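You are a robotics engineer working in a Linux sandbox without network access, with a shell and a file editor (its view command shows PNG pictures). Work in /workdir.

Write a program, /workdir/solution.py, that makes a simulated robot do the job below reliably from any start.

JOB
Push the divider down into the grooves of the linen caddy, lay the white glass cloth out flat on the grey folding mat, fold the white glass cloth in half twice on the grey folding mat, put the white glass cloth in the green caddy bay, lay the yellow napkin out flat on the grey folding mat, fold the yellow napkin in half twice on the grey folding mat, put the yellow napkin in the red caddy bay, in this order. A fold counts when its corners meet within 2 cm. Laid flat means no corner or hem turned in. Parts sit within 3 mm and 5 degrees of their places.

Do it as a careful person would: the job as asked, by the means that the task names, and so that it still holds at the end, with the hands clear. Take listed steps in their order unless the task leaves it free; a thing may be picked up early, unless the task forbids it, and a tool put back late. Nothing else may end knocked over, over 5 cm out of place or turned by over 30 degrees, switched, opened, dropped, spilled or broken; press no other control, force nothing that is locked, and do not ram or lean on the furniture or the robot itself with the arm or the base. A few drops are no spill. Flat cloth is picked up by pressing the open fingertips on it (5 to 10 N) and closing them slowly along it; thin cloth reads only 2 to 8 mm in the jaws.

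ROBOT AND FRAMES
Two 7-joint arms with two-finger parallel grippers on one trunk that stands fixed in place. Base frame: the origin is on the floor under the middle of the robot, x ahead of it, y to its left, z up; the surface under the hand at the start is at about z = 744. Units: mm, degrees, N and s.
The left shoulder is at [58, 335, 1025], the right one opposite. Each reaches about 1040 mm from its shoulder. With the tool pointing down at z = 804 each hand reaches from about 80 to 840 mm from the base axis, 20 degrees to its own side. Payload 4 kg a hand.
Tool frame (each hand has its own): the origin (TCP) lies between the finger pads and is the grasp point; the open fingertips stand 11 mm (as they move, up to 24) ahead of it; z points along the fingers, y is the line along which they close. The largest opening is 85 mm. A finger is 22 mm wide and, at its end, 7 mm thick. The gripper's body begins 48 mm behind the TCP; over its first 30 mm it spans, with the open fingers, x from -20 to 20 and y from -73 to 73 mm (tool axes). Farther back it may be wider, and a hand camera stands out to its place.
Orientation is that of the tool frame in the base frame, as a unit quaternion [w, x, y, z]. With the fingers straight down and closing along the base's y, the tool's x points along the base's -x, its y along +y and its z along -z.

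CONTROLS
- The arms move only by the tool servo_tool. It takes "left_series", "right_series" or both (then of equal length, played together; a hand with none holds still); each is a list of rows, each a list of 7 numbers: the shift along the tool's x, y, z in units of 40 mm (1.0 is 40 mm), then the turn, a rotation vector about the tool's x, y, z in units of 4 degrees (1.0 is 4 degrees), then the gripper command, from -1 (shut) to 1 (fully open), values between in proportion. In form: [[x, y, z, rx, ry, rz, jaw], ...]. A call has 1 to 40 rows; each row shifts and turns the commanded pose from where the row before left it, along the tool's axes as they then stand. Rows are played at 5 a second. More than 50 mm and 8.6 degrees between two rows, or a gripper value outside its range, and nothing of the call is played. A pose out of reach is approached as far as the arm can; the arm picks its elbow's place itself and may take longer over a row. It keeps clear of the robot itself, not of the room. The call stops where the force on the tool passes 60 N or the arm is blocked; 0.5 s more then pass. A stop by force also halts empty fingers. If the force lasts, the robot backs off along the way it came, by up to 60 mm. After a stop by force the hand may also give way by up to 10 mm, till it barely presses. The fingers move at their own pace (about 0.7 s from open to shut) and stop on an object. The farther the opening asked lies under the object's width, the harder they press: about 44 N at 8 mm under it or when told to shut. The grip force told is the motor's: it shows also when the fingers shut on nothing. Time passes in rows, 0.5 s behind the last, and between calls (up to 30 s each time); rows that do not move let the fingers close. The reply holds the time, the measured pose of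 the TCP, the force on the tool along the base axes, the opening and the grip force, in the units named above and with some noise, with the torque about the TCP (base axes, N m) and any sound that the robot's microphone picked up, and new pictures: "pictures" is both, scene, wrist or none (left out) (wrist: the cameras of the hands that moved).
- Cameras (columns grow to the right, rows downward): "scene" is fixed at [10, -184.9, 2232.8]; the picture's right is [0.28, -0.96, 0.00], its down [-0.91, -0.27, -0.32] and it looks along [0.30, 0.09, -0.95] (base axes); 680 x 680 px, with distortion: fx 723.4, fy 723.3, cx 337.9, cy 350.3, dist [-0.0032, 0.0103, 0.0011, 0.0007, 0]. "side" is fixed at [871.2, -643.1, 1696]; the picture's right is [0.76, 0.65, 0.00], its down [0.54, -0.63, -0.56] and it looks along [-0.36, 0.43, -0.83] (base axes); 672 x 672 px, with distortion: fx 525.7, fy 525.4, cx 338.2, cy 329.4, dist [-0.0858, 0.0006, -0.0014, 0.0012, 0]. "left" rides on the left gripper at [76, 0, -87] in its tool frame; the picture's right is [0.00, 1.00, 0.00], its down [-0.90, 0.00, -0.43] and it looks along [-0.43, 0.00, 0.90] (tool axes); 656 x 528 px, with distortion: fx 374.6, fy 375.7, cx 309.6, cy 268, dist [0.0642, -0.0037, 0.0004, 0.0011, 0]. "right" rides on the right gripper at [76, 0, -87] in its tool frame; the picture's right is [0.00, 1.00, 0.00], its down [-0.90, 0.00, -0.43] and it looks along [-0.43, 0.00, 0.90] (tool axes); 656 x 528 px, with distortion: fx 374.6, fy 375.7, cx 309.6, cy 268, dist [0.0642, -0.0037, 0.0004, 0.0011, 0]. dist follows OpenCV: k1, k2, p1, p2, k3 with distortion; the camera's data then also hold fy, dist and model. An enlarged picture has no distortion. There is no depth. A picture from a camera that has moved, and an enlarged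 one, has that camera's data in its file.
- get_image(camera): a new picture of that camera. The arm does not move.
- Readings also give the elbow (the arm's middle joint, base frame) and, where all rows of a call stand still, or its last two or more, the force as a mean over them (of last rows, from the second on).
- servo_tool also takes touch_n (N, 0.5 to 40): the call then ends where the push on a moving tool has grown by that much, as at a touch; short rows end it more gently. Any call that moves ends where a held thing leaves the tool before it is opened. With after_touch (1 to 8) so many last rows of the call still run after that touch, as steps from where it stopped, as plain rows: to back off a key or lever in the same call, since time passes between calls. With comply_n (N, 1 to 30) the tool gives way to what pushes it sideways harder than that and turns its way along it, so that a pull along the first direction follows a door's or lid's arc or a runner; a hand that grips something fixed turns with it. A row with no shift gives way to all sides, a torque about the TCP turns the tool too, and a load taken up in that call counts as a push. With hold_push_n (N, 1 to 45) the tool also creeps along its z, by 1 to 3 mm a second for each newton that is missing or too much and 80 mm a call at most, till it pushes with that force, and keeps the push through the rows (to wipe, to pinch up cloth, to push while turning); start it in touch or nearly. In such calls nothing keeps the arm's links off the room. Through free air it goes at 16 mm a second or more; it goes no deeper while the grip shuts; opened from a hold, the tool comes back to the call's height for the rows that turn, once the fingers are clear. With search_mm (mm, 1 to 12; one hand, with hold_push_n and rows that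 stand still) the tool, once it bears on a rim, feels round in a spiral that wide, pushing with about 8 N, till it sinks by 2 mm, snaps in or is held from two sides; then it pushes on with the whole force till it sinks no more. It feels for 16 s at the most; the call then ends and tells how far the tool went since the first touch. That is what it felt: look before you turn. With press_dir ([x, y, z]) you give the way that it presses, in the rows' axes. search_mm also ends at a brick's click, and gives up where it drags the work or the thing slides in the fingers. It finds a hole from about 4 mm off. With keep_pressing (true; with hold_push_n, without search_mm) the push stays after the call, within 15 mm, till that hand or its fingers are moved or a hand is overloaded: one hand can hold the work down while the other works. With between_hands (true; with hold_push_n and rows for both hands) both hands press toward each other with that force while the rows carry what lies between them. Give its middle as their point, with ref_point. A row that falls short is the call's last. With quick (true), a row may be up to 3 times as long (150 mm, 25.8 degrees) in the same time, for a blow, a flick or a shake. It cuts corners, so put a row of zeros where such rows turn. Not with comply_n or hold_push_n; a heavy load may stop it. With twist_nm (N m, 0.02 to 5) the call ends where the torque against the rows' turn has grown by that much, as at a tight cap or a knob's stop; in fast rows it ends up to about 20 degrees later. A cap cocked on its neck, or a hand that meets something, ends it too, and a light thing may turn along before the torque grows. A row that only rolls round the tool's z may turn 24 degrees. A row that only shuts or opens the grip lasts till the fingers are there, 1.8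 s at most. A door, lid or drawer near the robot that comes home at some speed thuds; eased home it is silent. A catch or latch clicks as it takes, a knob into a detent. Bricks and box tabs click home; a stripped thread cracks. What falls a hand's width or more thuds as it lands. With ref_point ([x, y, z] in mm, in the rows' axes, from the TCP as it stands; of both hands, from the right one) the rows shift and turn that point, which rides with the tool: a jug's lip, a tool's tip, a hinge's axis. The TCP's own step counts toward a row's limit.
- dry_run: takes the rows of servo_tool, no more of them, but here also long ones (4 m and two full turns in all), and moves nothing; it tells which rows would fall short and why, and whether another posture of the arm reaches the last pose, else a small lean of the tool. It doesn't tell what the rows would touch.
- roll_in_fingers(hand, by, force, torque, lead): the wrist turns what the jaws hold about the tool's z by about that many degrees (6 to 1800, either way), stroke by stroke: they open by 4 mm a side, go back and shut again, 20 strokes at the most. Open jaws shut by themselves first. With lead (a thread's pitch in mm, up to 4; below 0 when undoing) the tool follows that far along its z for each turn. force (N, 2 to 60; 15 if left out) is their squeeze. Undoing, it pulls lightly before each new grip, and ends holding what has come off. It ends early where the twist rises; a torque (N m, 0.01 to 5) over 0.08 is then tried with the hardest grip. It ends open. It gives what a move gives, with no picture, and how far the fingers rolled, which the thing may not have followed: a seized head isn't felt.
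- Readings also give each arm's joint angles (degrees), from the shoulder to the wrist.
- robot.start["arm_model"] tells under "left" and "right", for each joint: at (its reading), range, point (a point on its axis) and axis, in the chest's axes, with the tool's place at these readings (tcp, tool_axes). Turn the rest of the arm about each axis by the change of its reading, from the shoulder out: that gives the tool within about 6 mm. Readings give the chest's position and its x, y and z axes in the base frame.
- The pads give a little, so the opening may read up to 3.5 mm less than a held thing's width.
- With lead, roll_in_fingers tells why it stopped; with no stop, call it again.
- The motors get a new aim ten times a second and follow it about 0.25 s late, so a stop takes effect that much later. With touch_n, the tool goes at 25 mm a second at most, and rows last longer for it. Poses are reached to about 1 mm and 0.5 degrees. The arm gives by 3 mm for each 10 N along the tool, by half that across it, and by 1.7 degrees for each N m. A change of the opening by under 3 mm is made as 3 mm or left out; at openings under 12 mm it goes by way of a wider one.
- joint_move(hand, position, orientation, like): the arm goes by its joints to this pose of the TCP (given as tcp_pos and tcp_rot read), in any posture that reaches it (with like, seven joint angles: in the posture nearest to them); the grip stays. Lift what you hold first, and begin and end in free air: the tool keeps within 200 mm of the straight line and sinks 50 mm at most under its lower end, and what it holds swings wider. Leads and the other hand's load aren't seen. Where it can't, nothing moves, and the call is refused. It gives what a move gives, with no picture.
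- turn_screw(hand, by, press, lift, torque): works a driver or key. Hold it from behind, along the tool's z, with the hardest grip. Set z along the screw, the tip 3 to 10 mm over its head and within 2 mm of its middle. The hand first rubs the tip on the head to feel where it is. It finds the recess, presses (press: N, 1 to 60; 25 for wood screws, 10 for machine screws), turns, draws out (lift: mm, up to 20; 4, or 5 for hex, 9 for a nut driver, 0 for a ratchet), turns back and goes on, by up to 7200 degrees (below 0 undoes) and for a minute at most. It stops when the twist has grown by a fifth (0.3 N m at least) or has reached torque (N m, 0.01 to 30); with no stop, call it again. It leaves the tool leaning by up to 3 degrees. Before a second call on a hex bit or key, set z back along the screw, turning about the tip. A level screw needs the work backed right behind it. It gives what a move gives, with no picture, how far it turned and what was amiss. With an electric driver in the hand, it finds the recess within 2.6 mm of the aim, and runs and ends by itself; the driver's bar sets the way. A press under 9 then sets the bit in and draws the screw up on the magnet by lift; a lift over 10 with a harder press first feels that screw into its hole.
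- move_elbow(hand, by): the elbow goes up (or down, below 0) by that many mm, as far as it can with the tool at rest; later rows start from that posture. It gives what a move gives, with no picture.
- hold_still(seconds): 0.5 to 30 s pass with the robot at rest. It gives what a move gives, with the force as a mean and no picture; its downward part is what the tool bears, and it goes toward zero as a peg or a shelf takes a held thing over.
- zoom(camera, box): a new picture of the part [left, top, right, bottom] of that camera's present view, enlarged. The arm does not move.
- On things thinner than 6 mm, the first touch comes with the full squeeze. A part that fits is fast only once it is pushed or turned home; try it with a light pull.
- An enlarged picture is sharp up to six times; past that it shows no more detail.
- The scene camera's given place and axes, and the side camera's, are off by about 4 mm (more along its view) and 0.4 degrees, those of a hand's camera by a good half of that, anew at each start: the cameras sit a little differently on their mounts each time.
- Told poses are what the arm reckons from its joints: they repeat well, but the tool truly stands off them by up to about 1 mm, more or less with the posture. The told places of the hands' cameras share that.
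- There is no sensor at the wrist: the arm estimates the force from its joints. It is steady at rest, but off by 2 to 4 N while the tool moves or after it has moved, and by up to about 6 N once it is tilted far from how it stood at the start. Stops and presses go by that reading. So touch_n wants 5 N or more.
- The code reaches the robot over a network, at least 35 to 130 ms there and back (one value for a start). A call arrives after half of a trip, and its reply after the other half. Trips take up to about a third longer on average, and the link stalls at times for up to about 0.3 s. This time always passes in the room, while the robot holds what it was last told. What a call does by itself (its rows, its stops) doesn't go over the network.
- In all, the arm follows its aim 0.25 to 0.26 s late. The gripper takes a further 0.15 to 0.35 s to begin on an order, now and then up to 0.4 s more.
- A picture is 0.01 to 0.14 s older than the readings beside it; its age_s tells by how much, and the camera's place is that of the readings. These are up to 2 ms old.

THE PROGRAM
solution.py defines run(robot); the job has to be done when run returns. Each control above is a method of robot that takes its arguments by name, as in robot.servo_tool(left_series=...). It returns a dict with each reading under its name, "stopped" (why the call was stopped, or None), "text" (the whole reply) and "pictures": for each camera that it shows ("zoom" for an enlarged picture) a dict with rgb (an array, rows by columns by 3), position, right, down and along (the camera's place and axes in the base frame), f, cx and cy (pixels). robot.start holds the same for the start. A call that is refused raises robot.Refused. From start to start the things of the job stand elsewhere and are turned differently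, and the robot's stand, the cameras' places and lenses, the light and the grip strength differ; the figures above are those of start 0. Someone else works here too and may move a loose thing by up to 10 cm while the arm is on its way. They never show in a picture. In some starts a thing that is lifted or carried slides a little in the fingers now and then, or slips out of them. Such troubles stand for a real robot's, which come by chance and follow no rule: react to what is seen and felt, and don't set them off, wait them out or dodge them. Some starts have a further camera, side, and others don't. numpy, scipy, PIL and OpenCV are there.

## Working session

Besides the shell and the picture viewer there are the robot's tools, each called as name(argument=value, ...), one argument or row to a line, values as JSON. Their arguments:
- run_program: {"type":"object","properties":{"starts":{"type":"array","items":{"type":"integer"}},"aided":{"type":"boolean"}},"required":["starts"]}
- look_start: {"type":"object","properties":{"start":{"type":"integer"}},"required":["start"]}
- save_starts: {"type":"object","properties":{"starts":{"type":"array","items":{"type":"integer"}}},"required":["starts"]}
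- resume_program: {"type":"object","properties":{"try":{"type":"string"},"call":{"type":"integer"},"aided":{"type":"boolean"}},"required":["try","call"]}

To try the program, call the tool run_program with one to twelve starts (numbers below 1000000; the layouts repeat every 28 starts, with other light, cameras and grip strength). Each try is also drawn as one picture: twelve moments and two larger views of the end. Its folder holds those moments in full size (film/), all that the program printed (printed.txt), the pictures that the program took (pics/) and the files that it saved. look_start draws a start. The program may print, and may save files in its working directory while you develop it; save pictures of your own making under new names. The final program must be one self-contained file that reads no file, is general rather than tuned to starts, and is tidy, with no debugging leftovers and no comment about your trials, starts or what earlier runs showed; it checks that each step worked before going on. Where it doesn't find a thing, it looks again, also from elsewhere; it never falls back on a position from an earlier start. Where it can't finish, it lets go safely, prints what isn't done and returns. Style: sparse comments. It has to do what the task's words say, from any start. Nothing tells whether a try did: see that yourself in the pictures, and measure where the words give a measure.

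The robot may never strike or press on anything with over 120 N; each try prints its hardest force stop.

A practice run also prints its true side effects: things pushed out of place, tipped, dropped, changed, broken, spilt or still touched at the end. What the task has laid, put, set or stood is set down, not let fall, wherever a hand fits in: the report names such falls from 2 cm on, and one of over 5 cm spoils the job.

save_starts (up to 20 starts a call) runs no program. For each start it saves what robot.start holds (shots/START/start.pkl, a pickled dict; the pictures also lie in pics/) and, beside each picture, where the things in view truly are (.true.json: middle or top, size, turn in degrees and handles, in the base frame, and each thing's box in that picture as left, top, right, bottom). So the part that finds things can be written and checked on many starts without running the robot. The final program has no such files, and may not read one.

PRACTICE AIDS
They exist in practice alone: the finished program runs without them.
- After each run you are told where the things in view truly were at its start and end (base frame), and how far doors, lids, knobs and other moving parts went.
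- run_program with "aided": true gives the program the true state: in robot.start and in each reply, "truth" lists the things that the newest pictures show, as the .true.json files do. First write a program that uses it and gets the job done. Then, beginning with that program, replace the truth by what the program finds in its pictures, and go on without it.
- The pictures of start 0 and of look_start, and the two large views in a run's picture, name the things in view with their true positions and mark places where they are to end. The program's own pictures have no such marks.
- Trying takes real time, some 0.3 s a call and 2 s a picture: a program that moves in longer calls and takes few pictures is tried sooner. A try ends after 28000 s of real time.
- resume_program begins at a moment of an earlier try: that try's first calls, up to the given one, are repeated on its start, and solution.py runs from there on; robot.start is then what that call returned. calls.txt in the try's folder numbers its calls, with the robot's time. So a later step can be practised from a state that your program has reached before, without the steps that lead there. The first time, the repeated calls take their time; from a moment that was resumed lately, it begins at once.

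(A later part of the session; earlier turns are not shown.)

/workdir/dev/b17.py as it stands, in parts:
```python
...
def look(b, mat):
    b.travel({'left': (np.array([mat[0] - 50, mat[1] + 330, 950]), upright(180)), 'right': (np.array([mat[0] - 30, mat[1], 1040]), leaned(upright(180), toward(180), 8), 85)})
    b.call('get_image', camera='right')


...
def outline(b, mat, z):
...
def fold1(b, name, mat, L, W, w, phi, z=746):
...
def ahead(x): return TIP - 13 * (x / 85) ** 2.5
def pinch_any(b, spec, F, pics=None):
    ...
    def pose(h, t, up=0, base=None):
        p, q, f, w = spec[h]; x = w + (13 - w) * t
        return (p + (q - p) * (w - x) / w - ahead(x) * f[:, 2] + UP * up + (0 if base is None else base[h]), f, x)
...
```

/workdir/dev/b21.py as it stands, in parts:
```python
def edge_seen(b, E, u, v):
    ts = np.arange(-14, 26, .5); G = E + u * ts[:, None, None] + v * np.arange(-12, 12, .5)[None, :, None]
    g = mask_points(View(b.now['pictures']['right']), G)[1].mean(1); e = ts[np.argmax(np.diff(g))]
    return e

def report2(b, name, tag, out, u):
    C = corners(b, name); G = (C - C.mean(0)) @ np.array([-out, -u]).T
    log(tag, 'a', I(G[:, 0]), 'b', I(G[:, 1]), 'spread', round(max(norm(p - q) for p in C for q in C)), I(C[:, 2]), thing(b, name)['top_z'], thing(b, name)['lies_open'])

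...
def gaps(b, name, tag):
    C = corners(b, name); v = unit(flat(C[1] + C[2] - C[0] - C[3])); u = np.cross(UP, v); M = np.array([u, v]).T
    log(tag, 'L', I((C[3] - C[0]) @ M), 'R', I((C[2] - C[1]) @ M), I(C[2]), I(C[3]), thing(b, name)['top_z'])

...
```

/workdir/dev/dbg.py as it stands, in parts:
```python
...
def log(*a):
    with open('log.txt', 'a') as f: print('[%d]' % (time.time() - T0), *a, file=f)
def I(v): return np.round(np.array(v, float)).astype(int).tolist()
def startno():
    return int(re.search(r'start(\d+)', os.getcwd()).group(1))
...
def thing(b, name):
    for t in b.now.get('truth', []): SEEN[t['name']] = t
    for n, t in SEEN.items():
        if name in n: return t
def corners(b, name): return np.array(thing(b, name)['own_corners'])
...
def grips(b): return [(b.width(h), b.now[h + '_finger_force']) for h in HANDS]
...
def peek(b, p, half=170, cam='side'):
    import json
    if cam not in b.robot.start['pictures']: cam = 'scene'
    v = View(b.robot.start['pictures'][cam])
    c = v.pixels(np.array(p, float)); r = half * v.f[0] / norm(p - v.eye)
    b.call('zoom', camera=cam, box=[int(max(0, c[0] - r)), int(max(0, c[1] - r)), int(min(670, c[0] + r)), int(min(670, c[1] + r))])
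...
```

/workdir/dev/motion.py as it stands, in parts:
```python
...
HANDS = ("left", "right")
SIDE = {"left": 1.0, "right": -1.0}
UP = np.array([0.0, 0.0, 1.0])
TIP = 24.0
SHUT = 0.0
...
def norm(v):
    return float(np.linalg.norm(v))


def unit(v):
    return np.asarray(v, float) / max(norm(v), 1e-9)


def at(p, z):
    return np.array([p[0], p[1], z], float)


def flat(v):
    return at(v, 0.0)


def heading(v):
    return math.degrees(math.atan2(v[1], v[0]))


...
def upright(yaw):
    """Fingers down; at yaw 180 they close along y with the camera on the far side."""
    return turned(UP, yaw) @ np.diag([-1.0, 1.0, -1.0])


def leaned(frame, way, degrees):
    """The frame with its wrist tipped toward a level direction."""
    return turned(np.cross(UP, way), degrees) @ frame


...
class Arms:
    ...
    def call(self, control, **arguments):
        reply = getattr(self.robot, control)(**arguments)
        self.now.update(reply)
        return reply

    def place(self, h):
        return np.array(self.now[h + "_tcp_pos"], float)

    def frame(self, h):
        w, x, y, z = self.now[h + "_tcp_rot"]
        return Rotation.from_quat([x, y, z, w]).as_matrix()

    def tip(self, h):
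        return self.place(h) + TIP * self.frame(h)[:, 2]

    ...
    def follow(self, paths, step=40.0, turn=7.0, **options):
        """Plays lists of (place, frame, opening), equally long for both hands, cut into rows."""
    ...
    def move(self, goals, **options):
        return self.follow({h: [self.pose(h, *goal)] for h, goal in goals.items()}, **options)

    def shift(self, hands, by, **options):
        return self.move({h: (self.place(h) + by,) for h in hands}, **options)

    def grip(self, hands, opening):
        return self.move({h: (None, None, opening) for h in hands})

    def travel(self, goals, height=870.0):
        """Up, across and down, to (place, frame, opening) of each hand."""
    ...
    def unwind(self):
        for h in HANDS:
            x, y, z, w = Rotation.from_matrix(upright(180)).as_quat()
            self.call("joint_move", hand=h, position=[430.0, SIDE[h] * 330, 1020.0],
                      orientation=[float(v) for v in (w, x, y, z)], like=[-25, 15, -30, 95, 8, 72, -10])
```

View /workdir/pics/m.png

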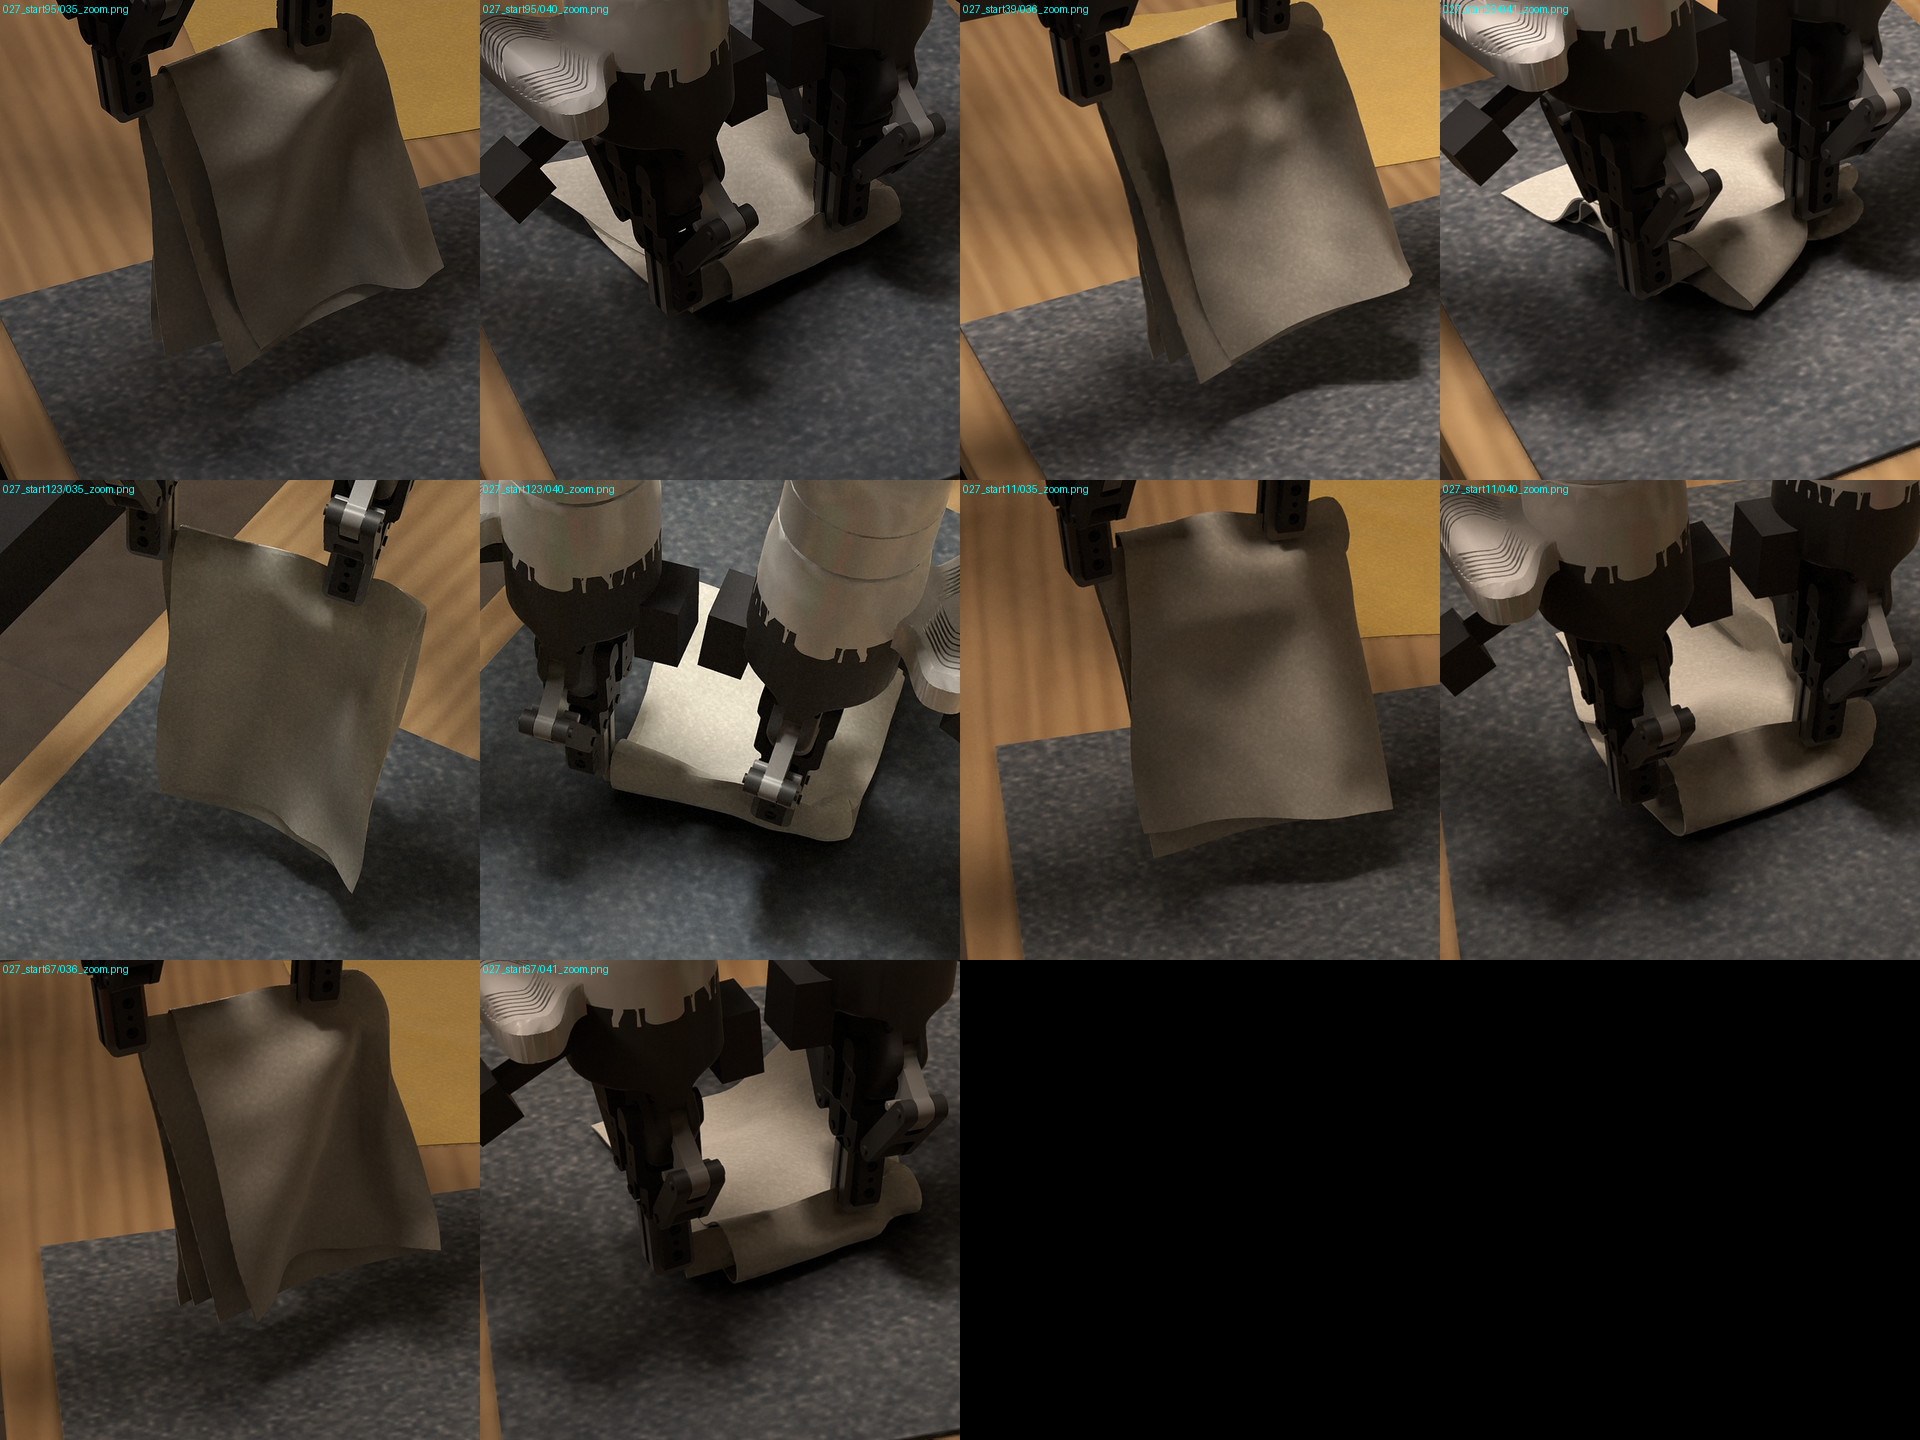

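```bash
cd /workdir; sed -n '/def fold2/,/^def run/p' dev/e16.py; sed -n '/def run/,$p' dev/e16.py; for r in 018 019 020 021 022; do for d in runs/${r}_*; do echo $d; grep -A8 -e FOLD1 $d/log.txt | grep -v -e err -e FOLD1 | cut -c1-170; done; done
```

```text
def fold2(b, name, mat, L, W, w, F, splay, inset, twist):
    C = corners(b, name); v = unit(flat(C[1] + C[2] - C[0] - C[3])); u = np.cross(UP, v)
    Q = outline(b, mat, 750); c = C.mean(0)
    t = (Q[abs((Q - c) @ v) < 15] - c) @ u; lo, hi = t.min(), t.max()
    log('  edge beyond corners', round(-lo))
    lo += inset; hi -= 16
    m = at(c + u * (lo + hi) / 2, 750); sep = hi - lo
    log('  strip', round(hi - lo), I(m))
    pinch2(b, m, u, sep, splay, w, F, twist)
    drape(b, m, u, sep, splay, W / 2 - w / 2, at(m, 0) - v * 140, u, v, W / 2 + 10)
    C = corners(b, name)
    log('FOLD2', w, F, splay, inset, twist, 'gaps(a,b,z)', I((C - C.mean(0)) @ np.array([-v, -u, UP]).T), round(max(norm(p - q) for p in C for q in C)), thing(b, name)['top_z'], thing(b, name)['lies_open'])
    return v

def spread(b, name, tag):
    C = corners(b, name); t = thing(b, name)
    log(tag, 'spread', round(max(norm(p - q) for p in C for q in C)), I(C - C.mean(0)), 'at', I(C.mean(0)), t['top_z'], t['lies_open'])

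def edge_grip(b, h, edge, out, inside=30, outside=8, roll=0, F=8, z=745, keep=1.0):
    # rear finger presses `inside` mm in, front finger slides on the mat
    w = inside + outside
    f = leaned(closing_along(out), out, roll); y = f[:, 1] * np.sign(f[:, 1] @ out)
    drop = lambda x: TIP - 13 * (x / 85) ** 2.5
    mid = at(edge + out * (outside - inside) / 2, z + 3 + w / 2 * abs(math.sin(math.radians(roll))))
    p = mid - drop(w) * f[:, 2]
    b.travel({h: (p + UP * 30, f, w)}, 830); b.move({h: (p + UP * 2,)})
    b.follow({h: [b.pose(h)] * 4}, hold_push_n=F)
    ws = np.linspace(w, 13, max(2, round((w - 13) / 6)) + 1)[1:]
    p = b.place(h); s = math.sin(math.radians(roll))
    b.follow({h: [(p - flat(y) * (w - x) * (keep - .5) - UP * (w - x) / 2 * s - (drop(x) - drop(w)) * f[:, 2], f, x) for x in ws]}, hold_push_n=F)
    b.grip([h], SHUT)
    log('  grip', grips(b)[1], I(b.tip(h)), I(b.force(h)))


def carry(b, name, mat, v, kind, inside, roll, H):
    B = np.array(thing(b, 'green')['top']); d = toward(thing(b, 'linen')['yaw']); d = d * np.sign(d @ v)
    u = np.cross(UP, v); Q = outline(b, mat, 752); c = Q.mean(0)
    spread(b, name, 'start')
    out = v if kind == 'S' else -v
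    front = Q[(Q - c) @ out > 45]; t = (front - c) @ u
    off = t.min() + 35 if kind == 'K' else (t.min() + t.max()) / 2
    mid = c + u * off
    edge = mid + out * ((Q[abs((Q - mid) @ u) < 11] - mid) @ out).max()
    b.move({'right': (at(edge, 900), upright(180)), 'left': aim(b, 'left', at(edge, 820), toward(60), 340, 30)})
    edge_grip(b, 'right', edge, out, inside, 8, roll)
    spread(b, name, 'gripped'); peek(b, edge)
    def over(p, way, a=0):
        g = leaned(closing_along(way), way, a); return {'right': (p - TIP * g[:, 2], g, SHUT)}
    t0 = b.tip('right'); d = d * np.sign(d @ out); B = B + np.cross(UP, d) * ((mid - c) @ np.cross(UP, out))
    if H < 150:
        play(b, [over(at(t0 + out * 25, 745 + H), out, roll), over(at(B - d * 170, 745 + H), d)], step=15); spread(b, name, 'drag'); b.call('get_image', camera='left')
        play(b, [over(at(B - d * 40, 745 + H), d), over(at(B + d * 60, 785), d), over(at(B + d * 72, 762), d)], step=15)
    else:
        play(b, [over(at(t0 - out * 10, 745 + 80), out), over(at(t0 - out * 70, 745 + 170), out), over(at(t0 - out * 90, 745 + H), out)], step=20); spread(b, name, 'hang'); b.call('get_image', camera='left')
        play(b, [over(at(B - d * 92, 745 + H + 15), d), over(at(B - d * 88, 745 + 185), d), over(at(B - d * 55, 745 + 150), d), over(at(B + d * 55, 785), d), over(at(B + d * 72, 762), d)], step=18)
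    spread(b, name, 'in'); log('   ', grips(b)[1]); peek(b, B)
    b.move({'right': (b.place('right') + d * 4 + UP * 2, None, 26)}, step=3)
    b.shift(['right'], UP * 60)
    spread(b, name, 'END %s %d %d %d' % (kind, inside, roll, H))
    b.move({'right': (at(B - X * 20, 960), upright(180), 85)}, pictures='wrist')


def ahead(x): return TIP - 13 * (x / 85) ** 2.5
def pinch_any(b, spec, F, pics=None):
    # spec: hand -> (start centre of tips, end centre, frame, opening)
    def pose(h, t, up=0, base=None):
        p, q, f, w = spec[h]; x = w + (13 - w) * t
        return (p + (q - p) * (w - x) / w - ahead(x) * f[:, 2] + UP * up + (0 if base is None else base[h]), f, x)
    mid = sum(s[0] for s in spec.values()) / len(spec)
    b.travel({h: (pose(h, 0, 28)[0] + unit(flat(spec[h][0] - mid)) * 15,) + pose(h, 0)[1:] for h in spec}, 830)
    b.follow({h: [pose(h, 0, 22), pose(h, 0, 3)] for h in spec}, **({'pictures': 'wrist'} if pics else {}))
    log('  err', [I(b.place(h) - pose(h, 0, 3)[0]) for h in spec])
    b.follow({h: [b.pose(h)] * 4 for h in spec}, hold_push_n=F)
    base = {h: b.place(h) - pose(h, 0)[0] for h in spec}
    b.follow({h: [pose(h, t, 0, base) for t in np.linspace(0, 1, 6)[1:]] for h in spec}, hold_push_n=F)
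    b.grip(spec, SHUT)
    log('  pinch', [(b.width(h), b.now[h + '_finger_force'], round(b.tip(h)[2])) for h in spec], thing(b, 'white')['top_z'])

def slide(b, h, p, q, F=7):
    f = b.frame(h); f = closing_along(q - p)
    b.travel({h: (at(p, 772 + TIP), f, SHUT)}, 810); b.move({h: (at(p, 750 + TIP),)})
    b.follow({h: [b.pose(h)] * 4}, hold_push_n=F)
    b.move({h: (b.place(h) + flat(q - p),)}, step=5, hold_push_n=F); b.shift([h], UP * 30)


def mask_points(view, G):
    im = view.sample(view.rgb, G).astype(np.float32)
    L = np.log(cv2.GaussianBlur(im, (0, 0), 1.0) + 4); return L[..., 0] - L[..., 2] + 0.12 * L[..., 1], L[..., 1]

def report(b, name, tag, v):
    C = corners(b, name); u = np.cross(UP, v); G = (C - C.mean(0)) @ np.array([-v, -u]).T
    log(tag, 'a', I(G[:, 0]), 'b', I(G[:, 1]), 'spread', round(max(norm(p - q) for p in C for q in C)), thing(b, name)['top_z'], thing(b, name)['lies_open'])


def fold2z(b, name, mat, W, mode, w=48, splay=8, inset=11, F=8, sinset=12):
    C = corners(b, name); v = unit(flat(C[1] + C[2] - C[0] - C[3])); u = np.cross(UP, v)
    Q = outline(b, mat, 746); c = at(C.mean(0), 746)
    t = (Q[abs((Q - c) @ v) < 25] - c) @ u; lo, hi = np.percentile(t, 0.3), t.max()
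    near_spine = Q[(Q - c) @ u > hi - 35]; s = (near_spine - c) @ v; so = (s.min() + s.max()) / 2
    eo = ((C[2] + C[3]) / 2 - c) @ v
    E = c + u * lo + v * eo; S = c + u * (hi - sinset) + v * so
    fr = leaned(upright(heading(-u) + 180), -u, splay); fl = leaned(upright(heading(u) + 180), u, 8)
    p = E + u * inset + UP * 11 * math.sin(math.radians(splay))
    pinch_any(b, {'left': (S + UP * 2, S + UP * 2, fl, w), 'right': (p, p, fr, w)}, F, True)
    P = {h: at(b.place(h), 745 - TIP * b.frame(h)[2, 2]) for h in HANDS}; R = {h: b.frame(h) for h in HANDS}
    def go(points, **kw): return b.follow({h: [(P[h] + v * s + UP * z, R[h], SHUT) for s, z in points] for h in HANDS}, **kw)
    def O(tip, lean, way=u):
        f = leaned(upright(heading(u) + 180), way, lean); return {'left': (tip - TIP * f[:, 2], f, SHUT)}
    hang = W / 2 - w / 2; dg = unit(v * 180 + u * 140)
    if mode == 'hang':
        go([(0, 25), (0, 270), (-130, 270)], step=20); log('  hang', I(corners(b, name)[:, 2]), grips(b))
        b.grip(['right'], 40); b.shift(['right'], -u * 40 + UP * 40); b.shift(['right'], -Y * 230 + X * 40)
        t0 = b.tip('left') - u * 110
        play(b, [O(t0, 35)], step=15); b.call('hold_still', seconds=1.0); report(b, name, '  Ohang', v); log('   ', I(corners(b, name) - b.tip('left'))); peek(b, t0 - UP * 100, 170)
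        play(b, [O(at(t0, 745 + 215), 35), O(at(t0 + dg * 45, 745 + 170), 30), O(at(t0 + dg * 185, 745 + 35), 15), O(at(t0 + dg * 220, 745 + 10), 10)], step=15)
    else:
        go([(0, 25), (0, hang + 30), (-200, hang + 30)], step=20); log('  hang', I(corners(b, name)[:, 2]), grips(b))
        go([(-140, hang - 20), (-20, 28), (10, 10)], step=15); report(b, name, '  down', v)
        b.grip(['right'], 26); b.shift(['right'], -u * 25 + UP * 10, step=10); b.shift(['right'], UP * 80 - Y * 200); report(b, name, '  E free', v)
        t0 = b.tip('left')
        play(b, [O(at(t0 + dg * 15, 745 + 75), 25), O(at(t0 + dg * 110, 745 + 75), 25)], step=15); report(b, name, '  drag', v); peek(b, t0, 170)
        play(b, [O(at(t0 + dg * 135, 745 + 30), 15), O(at(t0 + dg * 145, 745 + 10), 10)], step=15)
    report(b, name, '  laid', v)
    b.grip(['left'], 26); b.shift(['left'], u * 20 + UP * 15, step=10); b.shift(['left'], UP * 50)
    report(b, name, 'FOLD2 ' + mode, v)
    return v

def run(robot):
def run(robot):
    b = Arms(robot); k = startno() // 28 % 6
    mat = np.array(thing(b, 'mat')['top'])
    b.unwind()
    if not lay(b, 'white', mat, 280, 360, 1): return
    fold1(b, 'white', mat, 280, 360, 46, 18)
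    look(b, mat)
    v = fold2z(b, 'white', mat, 360, ['hang', 'drag'][k % 2])
    look(b, mat)
runs/018_start11
  edge beyond corners 14
  strip 117 [457, -98, 750]
  pinch [(8.1, 17.1, 747), (4.3, 6.9, 746)] 768.0
 hang [[340, 70, 767], [340, 51, 789], [348, 57, 761], [350, 72, 765]] 949.0 0.09 t 112.0
    [(1.9, 25.7), (4.1, 5.3)] None
 down [[365, 9, 745], [375, -31, 745], [374, 3, 745], [380, 9, 745]] 804.0 0.23 t 116.6
    [(1.9, 26.5), (3.5, 5.0)] None [[525, -112, 757], [412, -150, 756]]
FOLD2 48 10 5 10 0 gaps(a,b,z) [[13, 7, 0], [-26, 6, 0], [5, -3, 0], [8, -10, 1]] 39 766.0 0.27
runs/018_start123
  edge beyond corners 15
  strip 114 [456, -98, 750]
  pinch [(8.8, 14.9, 747), (9.6, 23.4, 747)] 769.0
 hang [[347, 55, 770], [343, 57, 786], [499, 43, 745], [445, 87, 745]] 947.0 0.13 t 101.0
    [(2.0, 27.4), (8.4, 20.9)] None
 down [[360, 7, 745], [369, -33, 745], [499, 43, 745], [455, 64, 746]] 784.0 0.31 t 105.6
    [(2.0, 26.7), (8.4, 20.1)] None [[519, -115, 755], [411, -149, 755]]
FOLD2 48 10 5 12 0 gaps(a,b,z) [[-2, 59, 0], [-25, 63, 0], [7, -79, 0], [21, -43, 0]] 145 784.0 0.34
runs/018_start151
  edge beyond corners 13
  strip 116 [461, -96, 750]
  pinch [(4.1, 6.4, 747), (3.2, 21.4, 747)] 769.0
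 hang [[339, 96, 777], [355, 48, 781], [360, 77, 765], [364, 78, 770]] 949.0 0.1 t 106.9
    [(2.4, 3.2), (3.2, 21.6)] None
 down [[357, 4, 745], [374, -15, 745], [373, 2, 745], [374, 7, 746]] 774.0 0.26 t 111.6
    [(2.7, 3.7), (3.2, 21.8)] None [[527, -113, 756], [416, -148, 756]]
FOLD2 48 10 5 12 0 gaps(a,b,z) [[-7, 21, -1], [-9, -3, -1], [7, -7, -1], [9, -11, 4]] 36 767.0 0.29
runs/018_start39
  edge beyond corners 18
  strip 125 [467, -94, 750]
  pinch [(7.6, 14.9, 746), (3.0, 4.8, 747)] 781.0
 hang [[387, 143, 772], [391, 68, 779], [372, 77, 764], [361, 91, 769]] 947.0 0.12 t 106.2
    [(7.2, 13.6), (2.7, 3.9)] None
 down [[396, 26, 766], [406, -4, 745], [387, 17, 745], [378, 15, 746]] 788.0 0.27 t 110.9
    [(7.2, 14.1), (2.7, 4.3)] None [[537, -111, 756], [415, -144, 755]]
FOLD2 48 10 5 10 0 gaps(a,b,z) [[3, -4, 2], [-16, -8, -1], [8, 4, -1], [5, 9, 0]] 27 780.0 0.28
runs/018_start67
  edge beyond corners 10
  strip 117 [460, -98, 750]
  pinch [(8.4, 24.6, 748), (3.7, 31.8, 751)] 770.0
 hang [[342, 66, 772], [360, 48, 784], [363, 61, 763], [336, 64, 782]] 950.0 0.09 t 103.1
    [(4.3, 10.6), (3.1, 31.7)] None
 down [[373, 12, 745], [377, -14, 745], [382, 9, 745], [368, -6, 746]] 774.0 0.25 t 108.2
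    [(3.1, 31.7), (3.1, 31.8)] None [[527, -113, 756], [416, -148, 755]]
FOLD2 48 10 5 10 0 gaps(a,b,z) [[0, 0, 1], [-5, 4, -1], [15, -8, -1], [-10, 4, 2]] 27 771.0 0.28
runs/018_start95
  edge beyond corners 10
  strip 115 [462, -96, 750]
  pinch [(2.4, 15.2, 746), (3.1, 9.3, 746)] 767.0
 hang [[347, 79, 769], [369, 40, 776], [371, 43, 762], [351, 78, 768]] 948.0 0.11 t 101.9
    [(2.4, 14.6), (3.1, 9.3)] None
 down [[376, 14, 746], [389, -24, 745], [391, -19, 746], [380, 11, 745]] 777.0 0.24 t 106.5
    [(2.4, 14.7), (3.1, 9.5)] None [[530, -111, 756], [419, -144, 755]]
FOLD2 48 10 5 12 0 gaps(a,b,z) [[9, 9, 0], [-8, 1, 0], [-15, -6, 2], [14, -4, 0]] 29 778.0 0.25
runs/019_start11
  pinch [(8.1, 20.7, 747), (4.9, 7.0, 748)] 770.0
 hang [[353, 77, 771], [379, 66, 776], [398, 77, 751], [352, 75, 777]] 952.0 0.09 t 106.8
    [(4.1, 9.5), (3.5, 3.9)]
 down [[382, 16, 745], [399, -2, 745], [421, 33, 745], [382, 1, 745]] 774.0 0.27 t 111.5
FOLD2 pinch 15 16 10 0 0 32 0 a [0, -7, 18, -11] b [8, 5, -25, 12] 47 772.0 0.29
runs/019_start123
  pinch [(7.6, 25.4, 747), (2.0, 5.2, 746)] 765.0
 hang [[461, 115, 757], [397, 61, 759], [510, 37, 745], [470, 102, 745]] 948.0 0.16 t 96.0
    [(2.0, 10.8), (0.4, 0.0)]
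 down [[511, 45, 756], [431, 25, 745], [518, 31, 748], [522, 75, 745]] 797.0 0.25 t 100.6
FOLD2 edge 8 10 10 0 0 24 10 a [0, 2, -19, 17] b [-11, 61, -25, -25] 88 794.0 0.26
runs/019_start151
  pinch [(8.3, 21.2, 747), (8.8, 21.4, 746)] 770.0
 hang [[358, 56, 767], [368, 45, 775], [432, 14, 745], [473, 71, 745]] 951.0 0.14 t 102.7
    [(2.4, 7.3), (2.7, 8.0)]
 down [[374, 15, 745], [392, 0, 745], [433, 18, 745], [554, 77, 748]] 782.0 0.3 t 107.4
FOLD2 pinch 4 16 28 0 0 32 0 a [1, -6, 2, 3] b [67, 52, 9, -128] 195 780.0 0.33
runs/019_start39
 slid [[346, 45, 746], [461, -278, 751], [464, -295, 745], [357, 48, 745]] 761.0 0.53 t 92.2
  pinch [(4.2, 4.9, 746), (3.4, 22.2, 748)] 771.0
 hang [[338, 68, 789], [345, 53, 775], [353, 64, 747], [347, 75, 781]] 950.0 0.1 t 119.0
    [(2.7, 2.9), (3.4, 22.8)]
 down [[371, -5, 749], [366, -25, 745], [374, 21, 745], [376, -6, 748]] 787.0 0.26 t 123.9
FOLD2 pinch 10 16 10 15 9 32 0 a [-4, -14, 23, -5] b [0, 12, -8, -4] 43 785.0 0.28
runs/019_start67
 slid [[350, 57, 745], [452, -277, 751], [461, -293, 745], [361, 52, 745]] 762.0 0.53 t 88.7
  pinch [(8.1, 28.8, 748), (4.0, 5.8, 746)] 771.0
 hang [[374, 78, 768], [379, 39, 783], [370, 39, 762], [367, 66, 766]] 951.0 0.1 t 112.6
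    [(3.7, 31.9), (1.9, 31.6)]
 down [[391, 18, 745], [410, -35, 745], [392, 1, 745], [390, 10, 746]] 775.0 0.24 t 117.3
FOLD2 pinch 3 11 10 24 0 32 0 a [11, -28, 11, 5] b [-2, 0, 5, -3] 39 772.0 0.27
runs/019_start95
  pinch [(2.4, 9.0, 746), (2.9, 5.5, 746)] 767.0
 hang [[380, 63, 753], [376, 26, 779], [438, 10, 745], [453, 94, 745]] 949.0 0.15 t 97.7
    [(2.4, 8.2), (1.7, 35.3)]
 down [[400, 38, 745], [385, -14, 745], [437, 9, 745], [516, 75, 745]] 792.0 0.27 t 102.4
FOLD2 edge 8 10 10 0 0 32 10 a [22, -17, -13, 9] b [27, 69, 8, -103] 174 784.0 0.29
runs/020_start11
  spine offset 1.6 edge corr 4.5 width 144
  pinch [(8.1, 26.0, 747), (4.1, 6.5, 746)] 767.0
  hang [762, 777, 768, 761] [(1.9, 10.4), (3.2, 5.5)]
  down a [14, -14, -9, 9] b [6, -5, -2, 1] spread 30 773.0 0.27
FOLD2 w48 a [-3, -1, 3, 0] b [11, -8, -5, 2] spread 20 773.0 0.28
  pinch [(1.6, 0.4, 747)] 774.0
runs/020_start123
  spine offset 0.1 edge corr -2.5 width 153
  pinch [(2.4, 7.9, 747), (6.0, 9.6, 746)] 775.0
  hang [749, 773, 755, 760] [(2.0, 6.6), (2.0, 27.2)]
  down a [21, -25, 1, 2] b [-29, 3, 14, 13] spread 57 783.0 0.27
FOLD2 w48 a [9, -16, 6, 1] b [-35, 10, 20, 5] spread 55 787.0 0.28
  pinch [(3.2, 8.4, 747), (8.0, 11.9, 748)] 777.0
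runs/020_start151
  spine offset 3.8 edge corr 0.0 width 145
  pinch [(4.1, 21.8, 747), (8.3, 22.1, 746)] 782.0
  hang [763, 779, 759, 761] [(3.6, 22.0), (4.1, 12.8)]
  down a [11, -24, 5, 8] b [5, 10, -15, 1] spread 38 789.0 0.24
FOLD2 w84 a [9, -21, 6, 6] b [4, 10, -14, 0] spread 36 779.0 0.27
  pinch [(2.7, 22.0, 749), (6.5, 7.4, 747)] 765.0
runs/020_start39
  spine offset 6.2 edge corr -4.0 width 144
  pinch [(6.1, 5.9, 746), (3.4, 22.9, 746)] 782.0
  hang [752, 788, 756, 779] [(5.7, 4.1), (3.4, 23.1)]
  down a [17, -32, 12, 3] b [-2, 16, -16, 2] spread 55 789.0 0.24
FOLD2 w84 a [-3, -6, 32, -23] b [12, 0, -26, 14] spread 68 766.0 0.3
  pinch [(7.6, 8.7, 747)] 766.0
runs/020_start67
  spine offset 0.9 edge corr -5.5 width 144
  pinch [(4.7, 9.1, 747), (4.0, 6.8, 746)] 767.0
  hang [766, 766, 750, 775] [(1.9, 31.6), (3.7, 5.5)]
  down a [8, -8, 11, -10] b [9, 2, -21, 9] spread 37 773.0 0.26
FOLD2 w48 a [-17, 4, 20, -8] b [26, -2, -25, 1] spread 64 771.0 0.3
  pinch [(3.1, 32.0, 747)] 772.0
runs/020_start95
  spine offset 4.1 edge corr -5.0 width 143
  pinch [(3.1, 36.2, 746), (4.1, 6.7, 746)] 781.0
  hang [745, 777, 770, 774] [(3.1, 35.6), (3.6, 5.9)]
  down a [21, -18, -6, 3] b [-28, 8, 8, 12] spread 52 782.0 0.24
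FOLD2 w84 a [-4, 3, 12, -11] b [-26, 8, 10, 8] spread 43 780.0 0.27
  pinch [(6.5, 12.6, 747)] 773.0
runs/021_start11
  pinch [(4.3, 3.5, 747), (8.9, 26.3, 747)] 770.0
  hang [843, 865, 799, 804] [(1.9, 27.0), (8.9, 25.2)]
  Ohang a [-18, -21, -5, 43] b [23, 46, -56, -13] spread 116 1037.0 0.15
    [[-35, -33, -171], [-56, -43, -160], [36, 3, -214], [-19, 36, -207]]
  laid a [-1, -70, 17, 54] b [1, 60, -16, -45] spread 162 804.0 0.23
FOLD2 hang a [-2, -71, 19, 54] b [0, 59, -10, -49] spread 165 804.0 0.23
runs/021_start123
  pinch [(2.4, 4.8, 747), (5.2, 7.2, 747)] 768.0
  hang [848, 886, 843, 847] [(2.4, 4.7), (4.4, 5.6)]
  Ohang a [-5, -30, -19, 55] b [21, 63, -62, -22] spread 136 1037.0 0.15
    [[-28, -20, -176], [-60, -57, -159], [56, -8, -211], [-5, 50, -205]]
  laid a [-15, -51, 18, 48] b [17, 47, -33, -30] spread 128 789.0 0.25
FOLD2 hang a [-15, -55, 19, 51] b [17, 48, -31, -33] spread 133 791.0 0.27
runs/021_start151
  pinch [(4.1, 6.6, 747), (8.3, 18.5, 747)] 772.0
  hang [770, 782, 756, 758] [(4.1, 6.0), (3.6, 21.8)]
  down a [7, -25, 8, 10] b [12, 8, -13, -7] spread 39 780.0 0.26
  E free a [7, -25, 8, 10] b [12, 8, -13, -6] spread 39 780.0 0.27
  drag a [4, -23, 9, 9] b [12, 6, -13, -5] spread 37 843.0 0.22
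  laid a [4, -23, 9, 9] b [12, 5, -12, -6] spread 37 840.0 0.22
FOLD2 drag a [4, -22, 8, 10] b [13, 6, -13, -6] spread 36 778.0 0.28
runs/021_start39
  pinch [(5.3, 3.3, 746), (10.6, 22.5, 747)] 774.0
  hang [767, 786, 745, 745] [(3.4, 22.6), (10.3, 22.2)]
  down a [4, -24, 15, 5] b [44, 47, -39, -52] spread 104 782.0 0.29
  E free a [4, -25, 16, 5] b [44, 47, -39, -52] spread 104 781.0 0.3
  drag a [-14, -36, 19, 31] b [45, 45, -42, -48] spread 115 843.0 0.25
  laid a [-14, -36, 20, 31] b [45, 45, -42, -48] spread 115 842.0 0.26
FOLD2 drag a [-14, -36, 20, 30] b [45, 46, -42, -49] spread 116 777.0 0.32
runs/021_start67
  pinch [(3.7, 10.1, 747), (9.6, 29.4, 747)] 768.0
  hang [849, 867, 806, 804] [(2.5, 5.4), (9.6, 28.2)]
  Ohang a [-9, -18, 11, 15] b [34, 10, -24, -21] spread 61 1028.0 0.12
    [[-74, -24, -193], [-48, -25, -187], [-25, 13, -196], [-29, 16, -199]]
  laid a [-10, -27, 15, 22] b [27, 6, -17, -16] spread 54 778.0 0.25
FOLD2 hang a [-10, -27, 15, 22] b [27, 5, -17, -15] spread 53 779.0 0.26
runs/021_start95
  pinch [(3.1, 4.5, 746), (4.1, 9.8, 748)] 768.0
  hang [768, 782, 758, 761] [(2.9, 3.6), (4.1, 9.3)]
  down a [7, -23, 8, 7] b [11, 9, -13, -7] spread 38 780.0 0.26
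  E free a [7, -23, 8, 7] b [11, 9, -13, -7] spread 38 780.0 0.27
  drag a [6, -20, 7, 7] b [11, 10, -13, -7] spread 35 834.0 0.24
  laid a [6, -20, 7, 7] b [11, 10, -13, -8] spread 35 833.0 0.24
FOLD2 drag a [7, -20, 7, 6] b [11, 10, -12, -8] spread 35 778.0 0.28
runs/022_start11
[139]   profile [0, 0, -1, -2, -3, -3, -3, -3, -2, -2, -2, -3, -3, -4, -5, -5, -7, -12, -7, 39, 82, 93, 94, 95, 95, 94, 93, 93, 93, 93, 92, 89, 91, 94, 95, 95, 95, 95, 95
[139]   spine offset 2.1 edge corr 4.5 width 145
[198]   pinch [(2.4, 6.3, 747), (0.0, 2.0, 746)] 772.0
[219]   hang [746, 755, 745, 745] [(2.4, 5.4), (0.0, 0.0)]
[225]   down a [2, 7, -8, -1] b [-14, -35, 51, -2] spread 88 952.0 0.12
[235] FOLD2 over 6 sign -1 a [-3, 18, -10, -5] b [-17, -39, 59, -4] spread 102 801.0 0.2
runs/022_start123
[132]   profile [0, -1, -1, -1, 1, 1, -1, -2, -4, -5, -10, -12, 35, 85, 96, 97, 98, 98, 99, 98, 97, 96, 96, 95, 95, 95, 97, 99, 100, 101, 101, 100, 100, 99, 99, 98, 97, 9
[132]   spine offset 3.2 edge corr -2.5 width 143
[191]   pinch [(3.6, 26.4, 747), (3.6, 6.0, 746)] 772.0
[226]   hang [779, 793, 776, 777] [(3.2, 26.8), (2.8, 3.5)]
[235]   down a [-5, 11, 2, -8] b [-6, -8, 11, 2] spread 27 955.0 0.08
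[247] FOLD2 over 12 sign -1 a [-5, 16, -1, -10] b [-16, -5, 12, 9] spread 29 843.0 0.17
runs/022_start151
[134]   profile [0, -1, 0, 1, 1, 2, 3, 1, 0, 1, -1, -1, -1, -5, -8, 36, 85, 99, 100, 101, 101, 101, 101, 101, 102, 102, 101, 100, 100, 99, 97, 97, 99, 99, 99, 99, 99, 98,
[134]   spine offset 4.9 edge corr 1.0 width 145
[182]   pinch [(3.6, 21.3, 747), (2.7, 4.3, 746)] 774.0
[223]   hang [778, 794, 775, 778] [(3.6, 21.5), (2.7, 4.1)]
[254]   down a [10, -23, 6, 7] b [6, 7, -10, -3] spread 34 777.0 0.27
[264] FOLD2 over 12 sign 1 a [10, -23, 6, 7] b [7, 7, -10, -4] spread 34 777.0 0.28
runs/022_start39
[133]   profile [0, 1, 0, 0, 1, 1, 0, -2, -7, -15, 1, 59, 95, 101, 101, 101, 101, 101, 101, 101, 101, 101, 102, 102, 97, 101, 108, 109, 109, 109, 109, 108, 107, 106, 107,
[133]   spine offset 5.6 edge corr -3.5 width 144
[181]   pinch [(4.6, 3.7, 746), (2.3, 22.3, 746)] 772.0
[218]   hang [777, 782, 774, 777] [(4.2, 3.2), (1.9, 22.8)]
[242]   down a [9, -12, 0, 3] b [9, -2, -5, -3] spread 24 775.0 0.27
[251] FOLD2 over 6 sign 1 a [9, -12, 0, 3] b [9, -1, -5, -3] spread 23 767.0 0.28
runs/022_start67
[138]   profile [0, 0, -1, -1, -2, -3, -5, -7, -12, 20, 81, 97, 98, 98, 97, 96, 95, 95, 95, 96, 94, 95, 98, 98, 97, 97, 97, 97, 96, 96, 97, 97, 96, 94, 94, 93, 92, 92, 91
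[138]   spine offset 1.6 edge corr -5.0 width 144
[180]   pinch [(0.3, 1.6, 746), (2.8, 3.9, 746)] 771.0
[201]   hang [777, 810, 784, 789] [(0.0, 0.0), (2.8, 3.1)]
[207]   down a [-11, 17, -4, -2] b [-11, 2, 5, 5] spread 47 950.0 0.1
[217] FOLD2 over 9 sign -1 a [-19, 31, -5, -7] b [-13, 12, 4, -2] spread 56 790.0 0.24
runs/022_start95
[134]   profile [0, -1, -2, -3, -3, -3, -6, -10, -14, 25, 82, 98, 99, 100, 100, 99, 99, 99, 99, 99, 99, 99, 97, 99, 103, 104, 104, 104, 104, 104, 104, 103, 103, 103, 102,
[134]   spine offset 3.8 edge corr -5.0 width 144
[184]   pinch [(4.3, 5.5, 746), (1.9, 36.0, 745)] 775.0
[209]   hang [767, 796, 774, 779] [(2.4, 35.8), (1.9, 36.2)]
[234]   down a [25, -31, 0, 7] b [-4, 10, -4, -2] spread 57 770.0 0.29
[248] FOLD2 over 9 sign 1 a [25, -31, 0, 6] b [-4, 10, -4, -2] spread 57 769.0 0.29
```

```bash
cd /workdir; cat > dev/e22.py <<'E'

def grab3(b, name, mat, mode, shift, sinset, w=46, F=8):
    C = corners(b, name); v = unit(flat(C[1] + C[2] - C[0] - C[3])); u = np.cross(UP, v)
    Q = outline(b, mat, 746); c = at(C.mean(0), 746)
    t = (Q[abs((Q - c) @ v) < 25] - c) @ u; lo, hi = np.percentile(t, 0.3), t.max()
    eo = ((C[2] + C[3]) / 2 - c) @ v - shift
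    E = c + u * lo + v * eo
    f0 = upright(heading(-u) + 180); fl = leaned(upright(heading(u) + 180), u, 4 if sinset < 30 else 8)
    b.travel({'right': (E + UP * 18 - ahead(w) * f0[:, 2], f0, w)}, 830); b.call('get_image', camera='right')
    e = edge_seen(b, E, u, v); log('  edge corr', e, 'width', round(hi - lo)); E = E + u * e
    S = c + u * (hi + e - sinset) + v * 0
    if mode == 'lean':
        fr = leaned(f0, -u, 12); p = E + u * (4 + 11) + UP * 2.3
    else:
        fr = f0; p = E + u * (8.5 - 11)
    pinch_any(b, {'left': (S + UP * 2, S + UP * 2, fl, w), 'right': (p, p, fr, w)}, F)
    if mode == 'regrip':
        b.shift(HANDS, UP * 18, step=10); b.shift(['right'], -UP * 14, step=10)
        b.grip(['right'], 28); p0 = b.place('right')
        b.follow({'right': [(p0 + UP * 16, fr, 28), (p0 + UP * 16 + u * 24, fr, 28), (p0 + u * 24, fr, 28)]}, step=8); peek(b, E, 90)
        b.follow({'right': [b.pose('right')] * 3}, hold_push_n=6)
        b.follow({'right': [(b.place('right'), fr, x) for x in (22, 17, 13)]}, hold_push_n=6); b.grip(['right'], SHUT); log('  regrip', grips(b))
    return v, u

def run(robot):
    b = Arms(robot); k = startno() // 28 % 6; name = 'white'
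    mat = np.array(thing(b, 'mat')['top'])
    b.unwind()
    fold1(b, name, mat, 280, 360, 46, 14, 742)
    gaps(b, name, 'gaps')
    look(b, mat)
    mode = ['lean', 'regrip'][k % 2]; log(mode)
    v, u = grab3(b, name, mat, mode, 5, 42)
    P = {h: at(b.tip(h), 745) for h in HANDS}; R = {h: b.frame(h) for h in HANDS}; c = (P['left'] + P['right']) / 2
    def go(d, points, tag=None, **kw):
        o = 200 if d @ v > 0 else 115
        r = b.follow({h: [(P[h] + d * (s - o) + UP * z - TIP * R[h][:, 2], R[h], SHUT) for s, z in points] for h in HANDS}, **kw)
        if r['stopped']: log('STOP', r['stopped'])
        if tag:
            C = corners(b, name); log(tag, points[-1], 's', I((C - c) @ d + o), 'b', I((C - c) @ -u), 'z', I(C[:, 2] - 745), 'spread', round(max(norm(p - q) for p in C for q in C)), grips(b) if 'hang' in tag else '')
    go(v, [(200, 40)], 'lift', step=15); go(v, [(200, 197)], step=20)
    for d, tag in [(v, 'R'), (-v, 'L')]:
        go(d, [(-30, 197)], tag + ' hang', step=15)
        if tag == 'R': peek(b, c + UP * 90 - d * 230, 130)
        go(d, [(0, 165), (45, 158), (165, 75)], '   ', step=12)
        go(d, [(235, 28)], '   ', step=12)
        go(d, [(265, 10)], '   ', step=12)
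        if tag == 'R': peek(b, c, 130); go(d, [(240, 50), (150, 140), (120, 197)], step=25)
    b.grip(HANDS, 26); b.move({h: (b.place(h) + u * SIDE[h] * 32 + UP * 10,) for h in HANDS}, step=10); b.shift(HANDS, UP * 50)
    report2(b, name, 'FOLD2', -v, u)
E
cat dev/motion.py dev/view.py dev/dbg.py dev/b17.py dev/b21.py dev/e22.py > solution.py; python -c "import solution"
```

```text
(no output)
```

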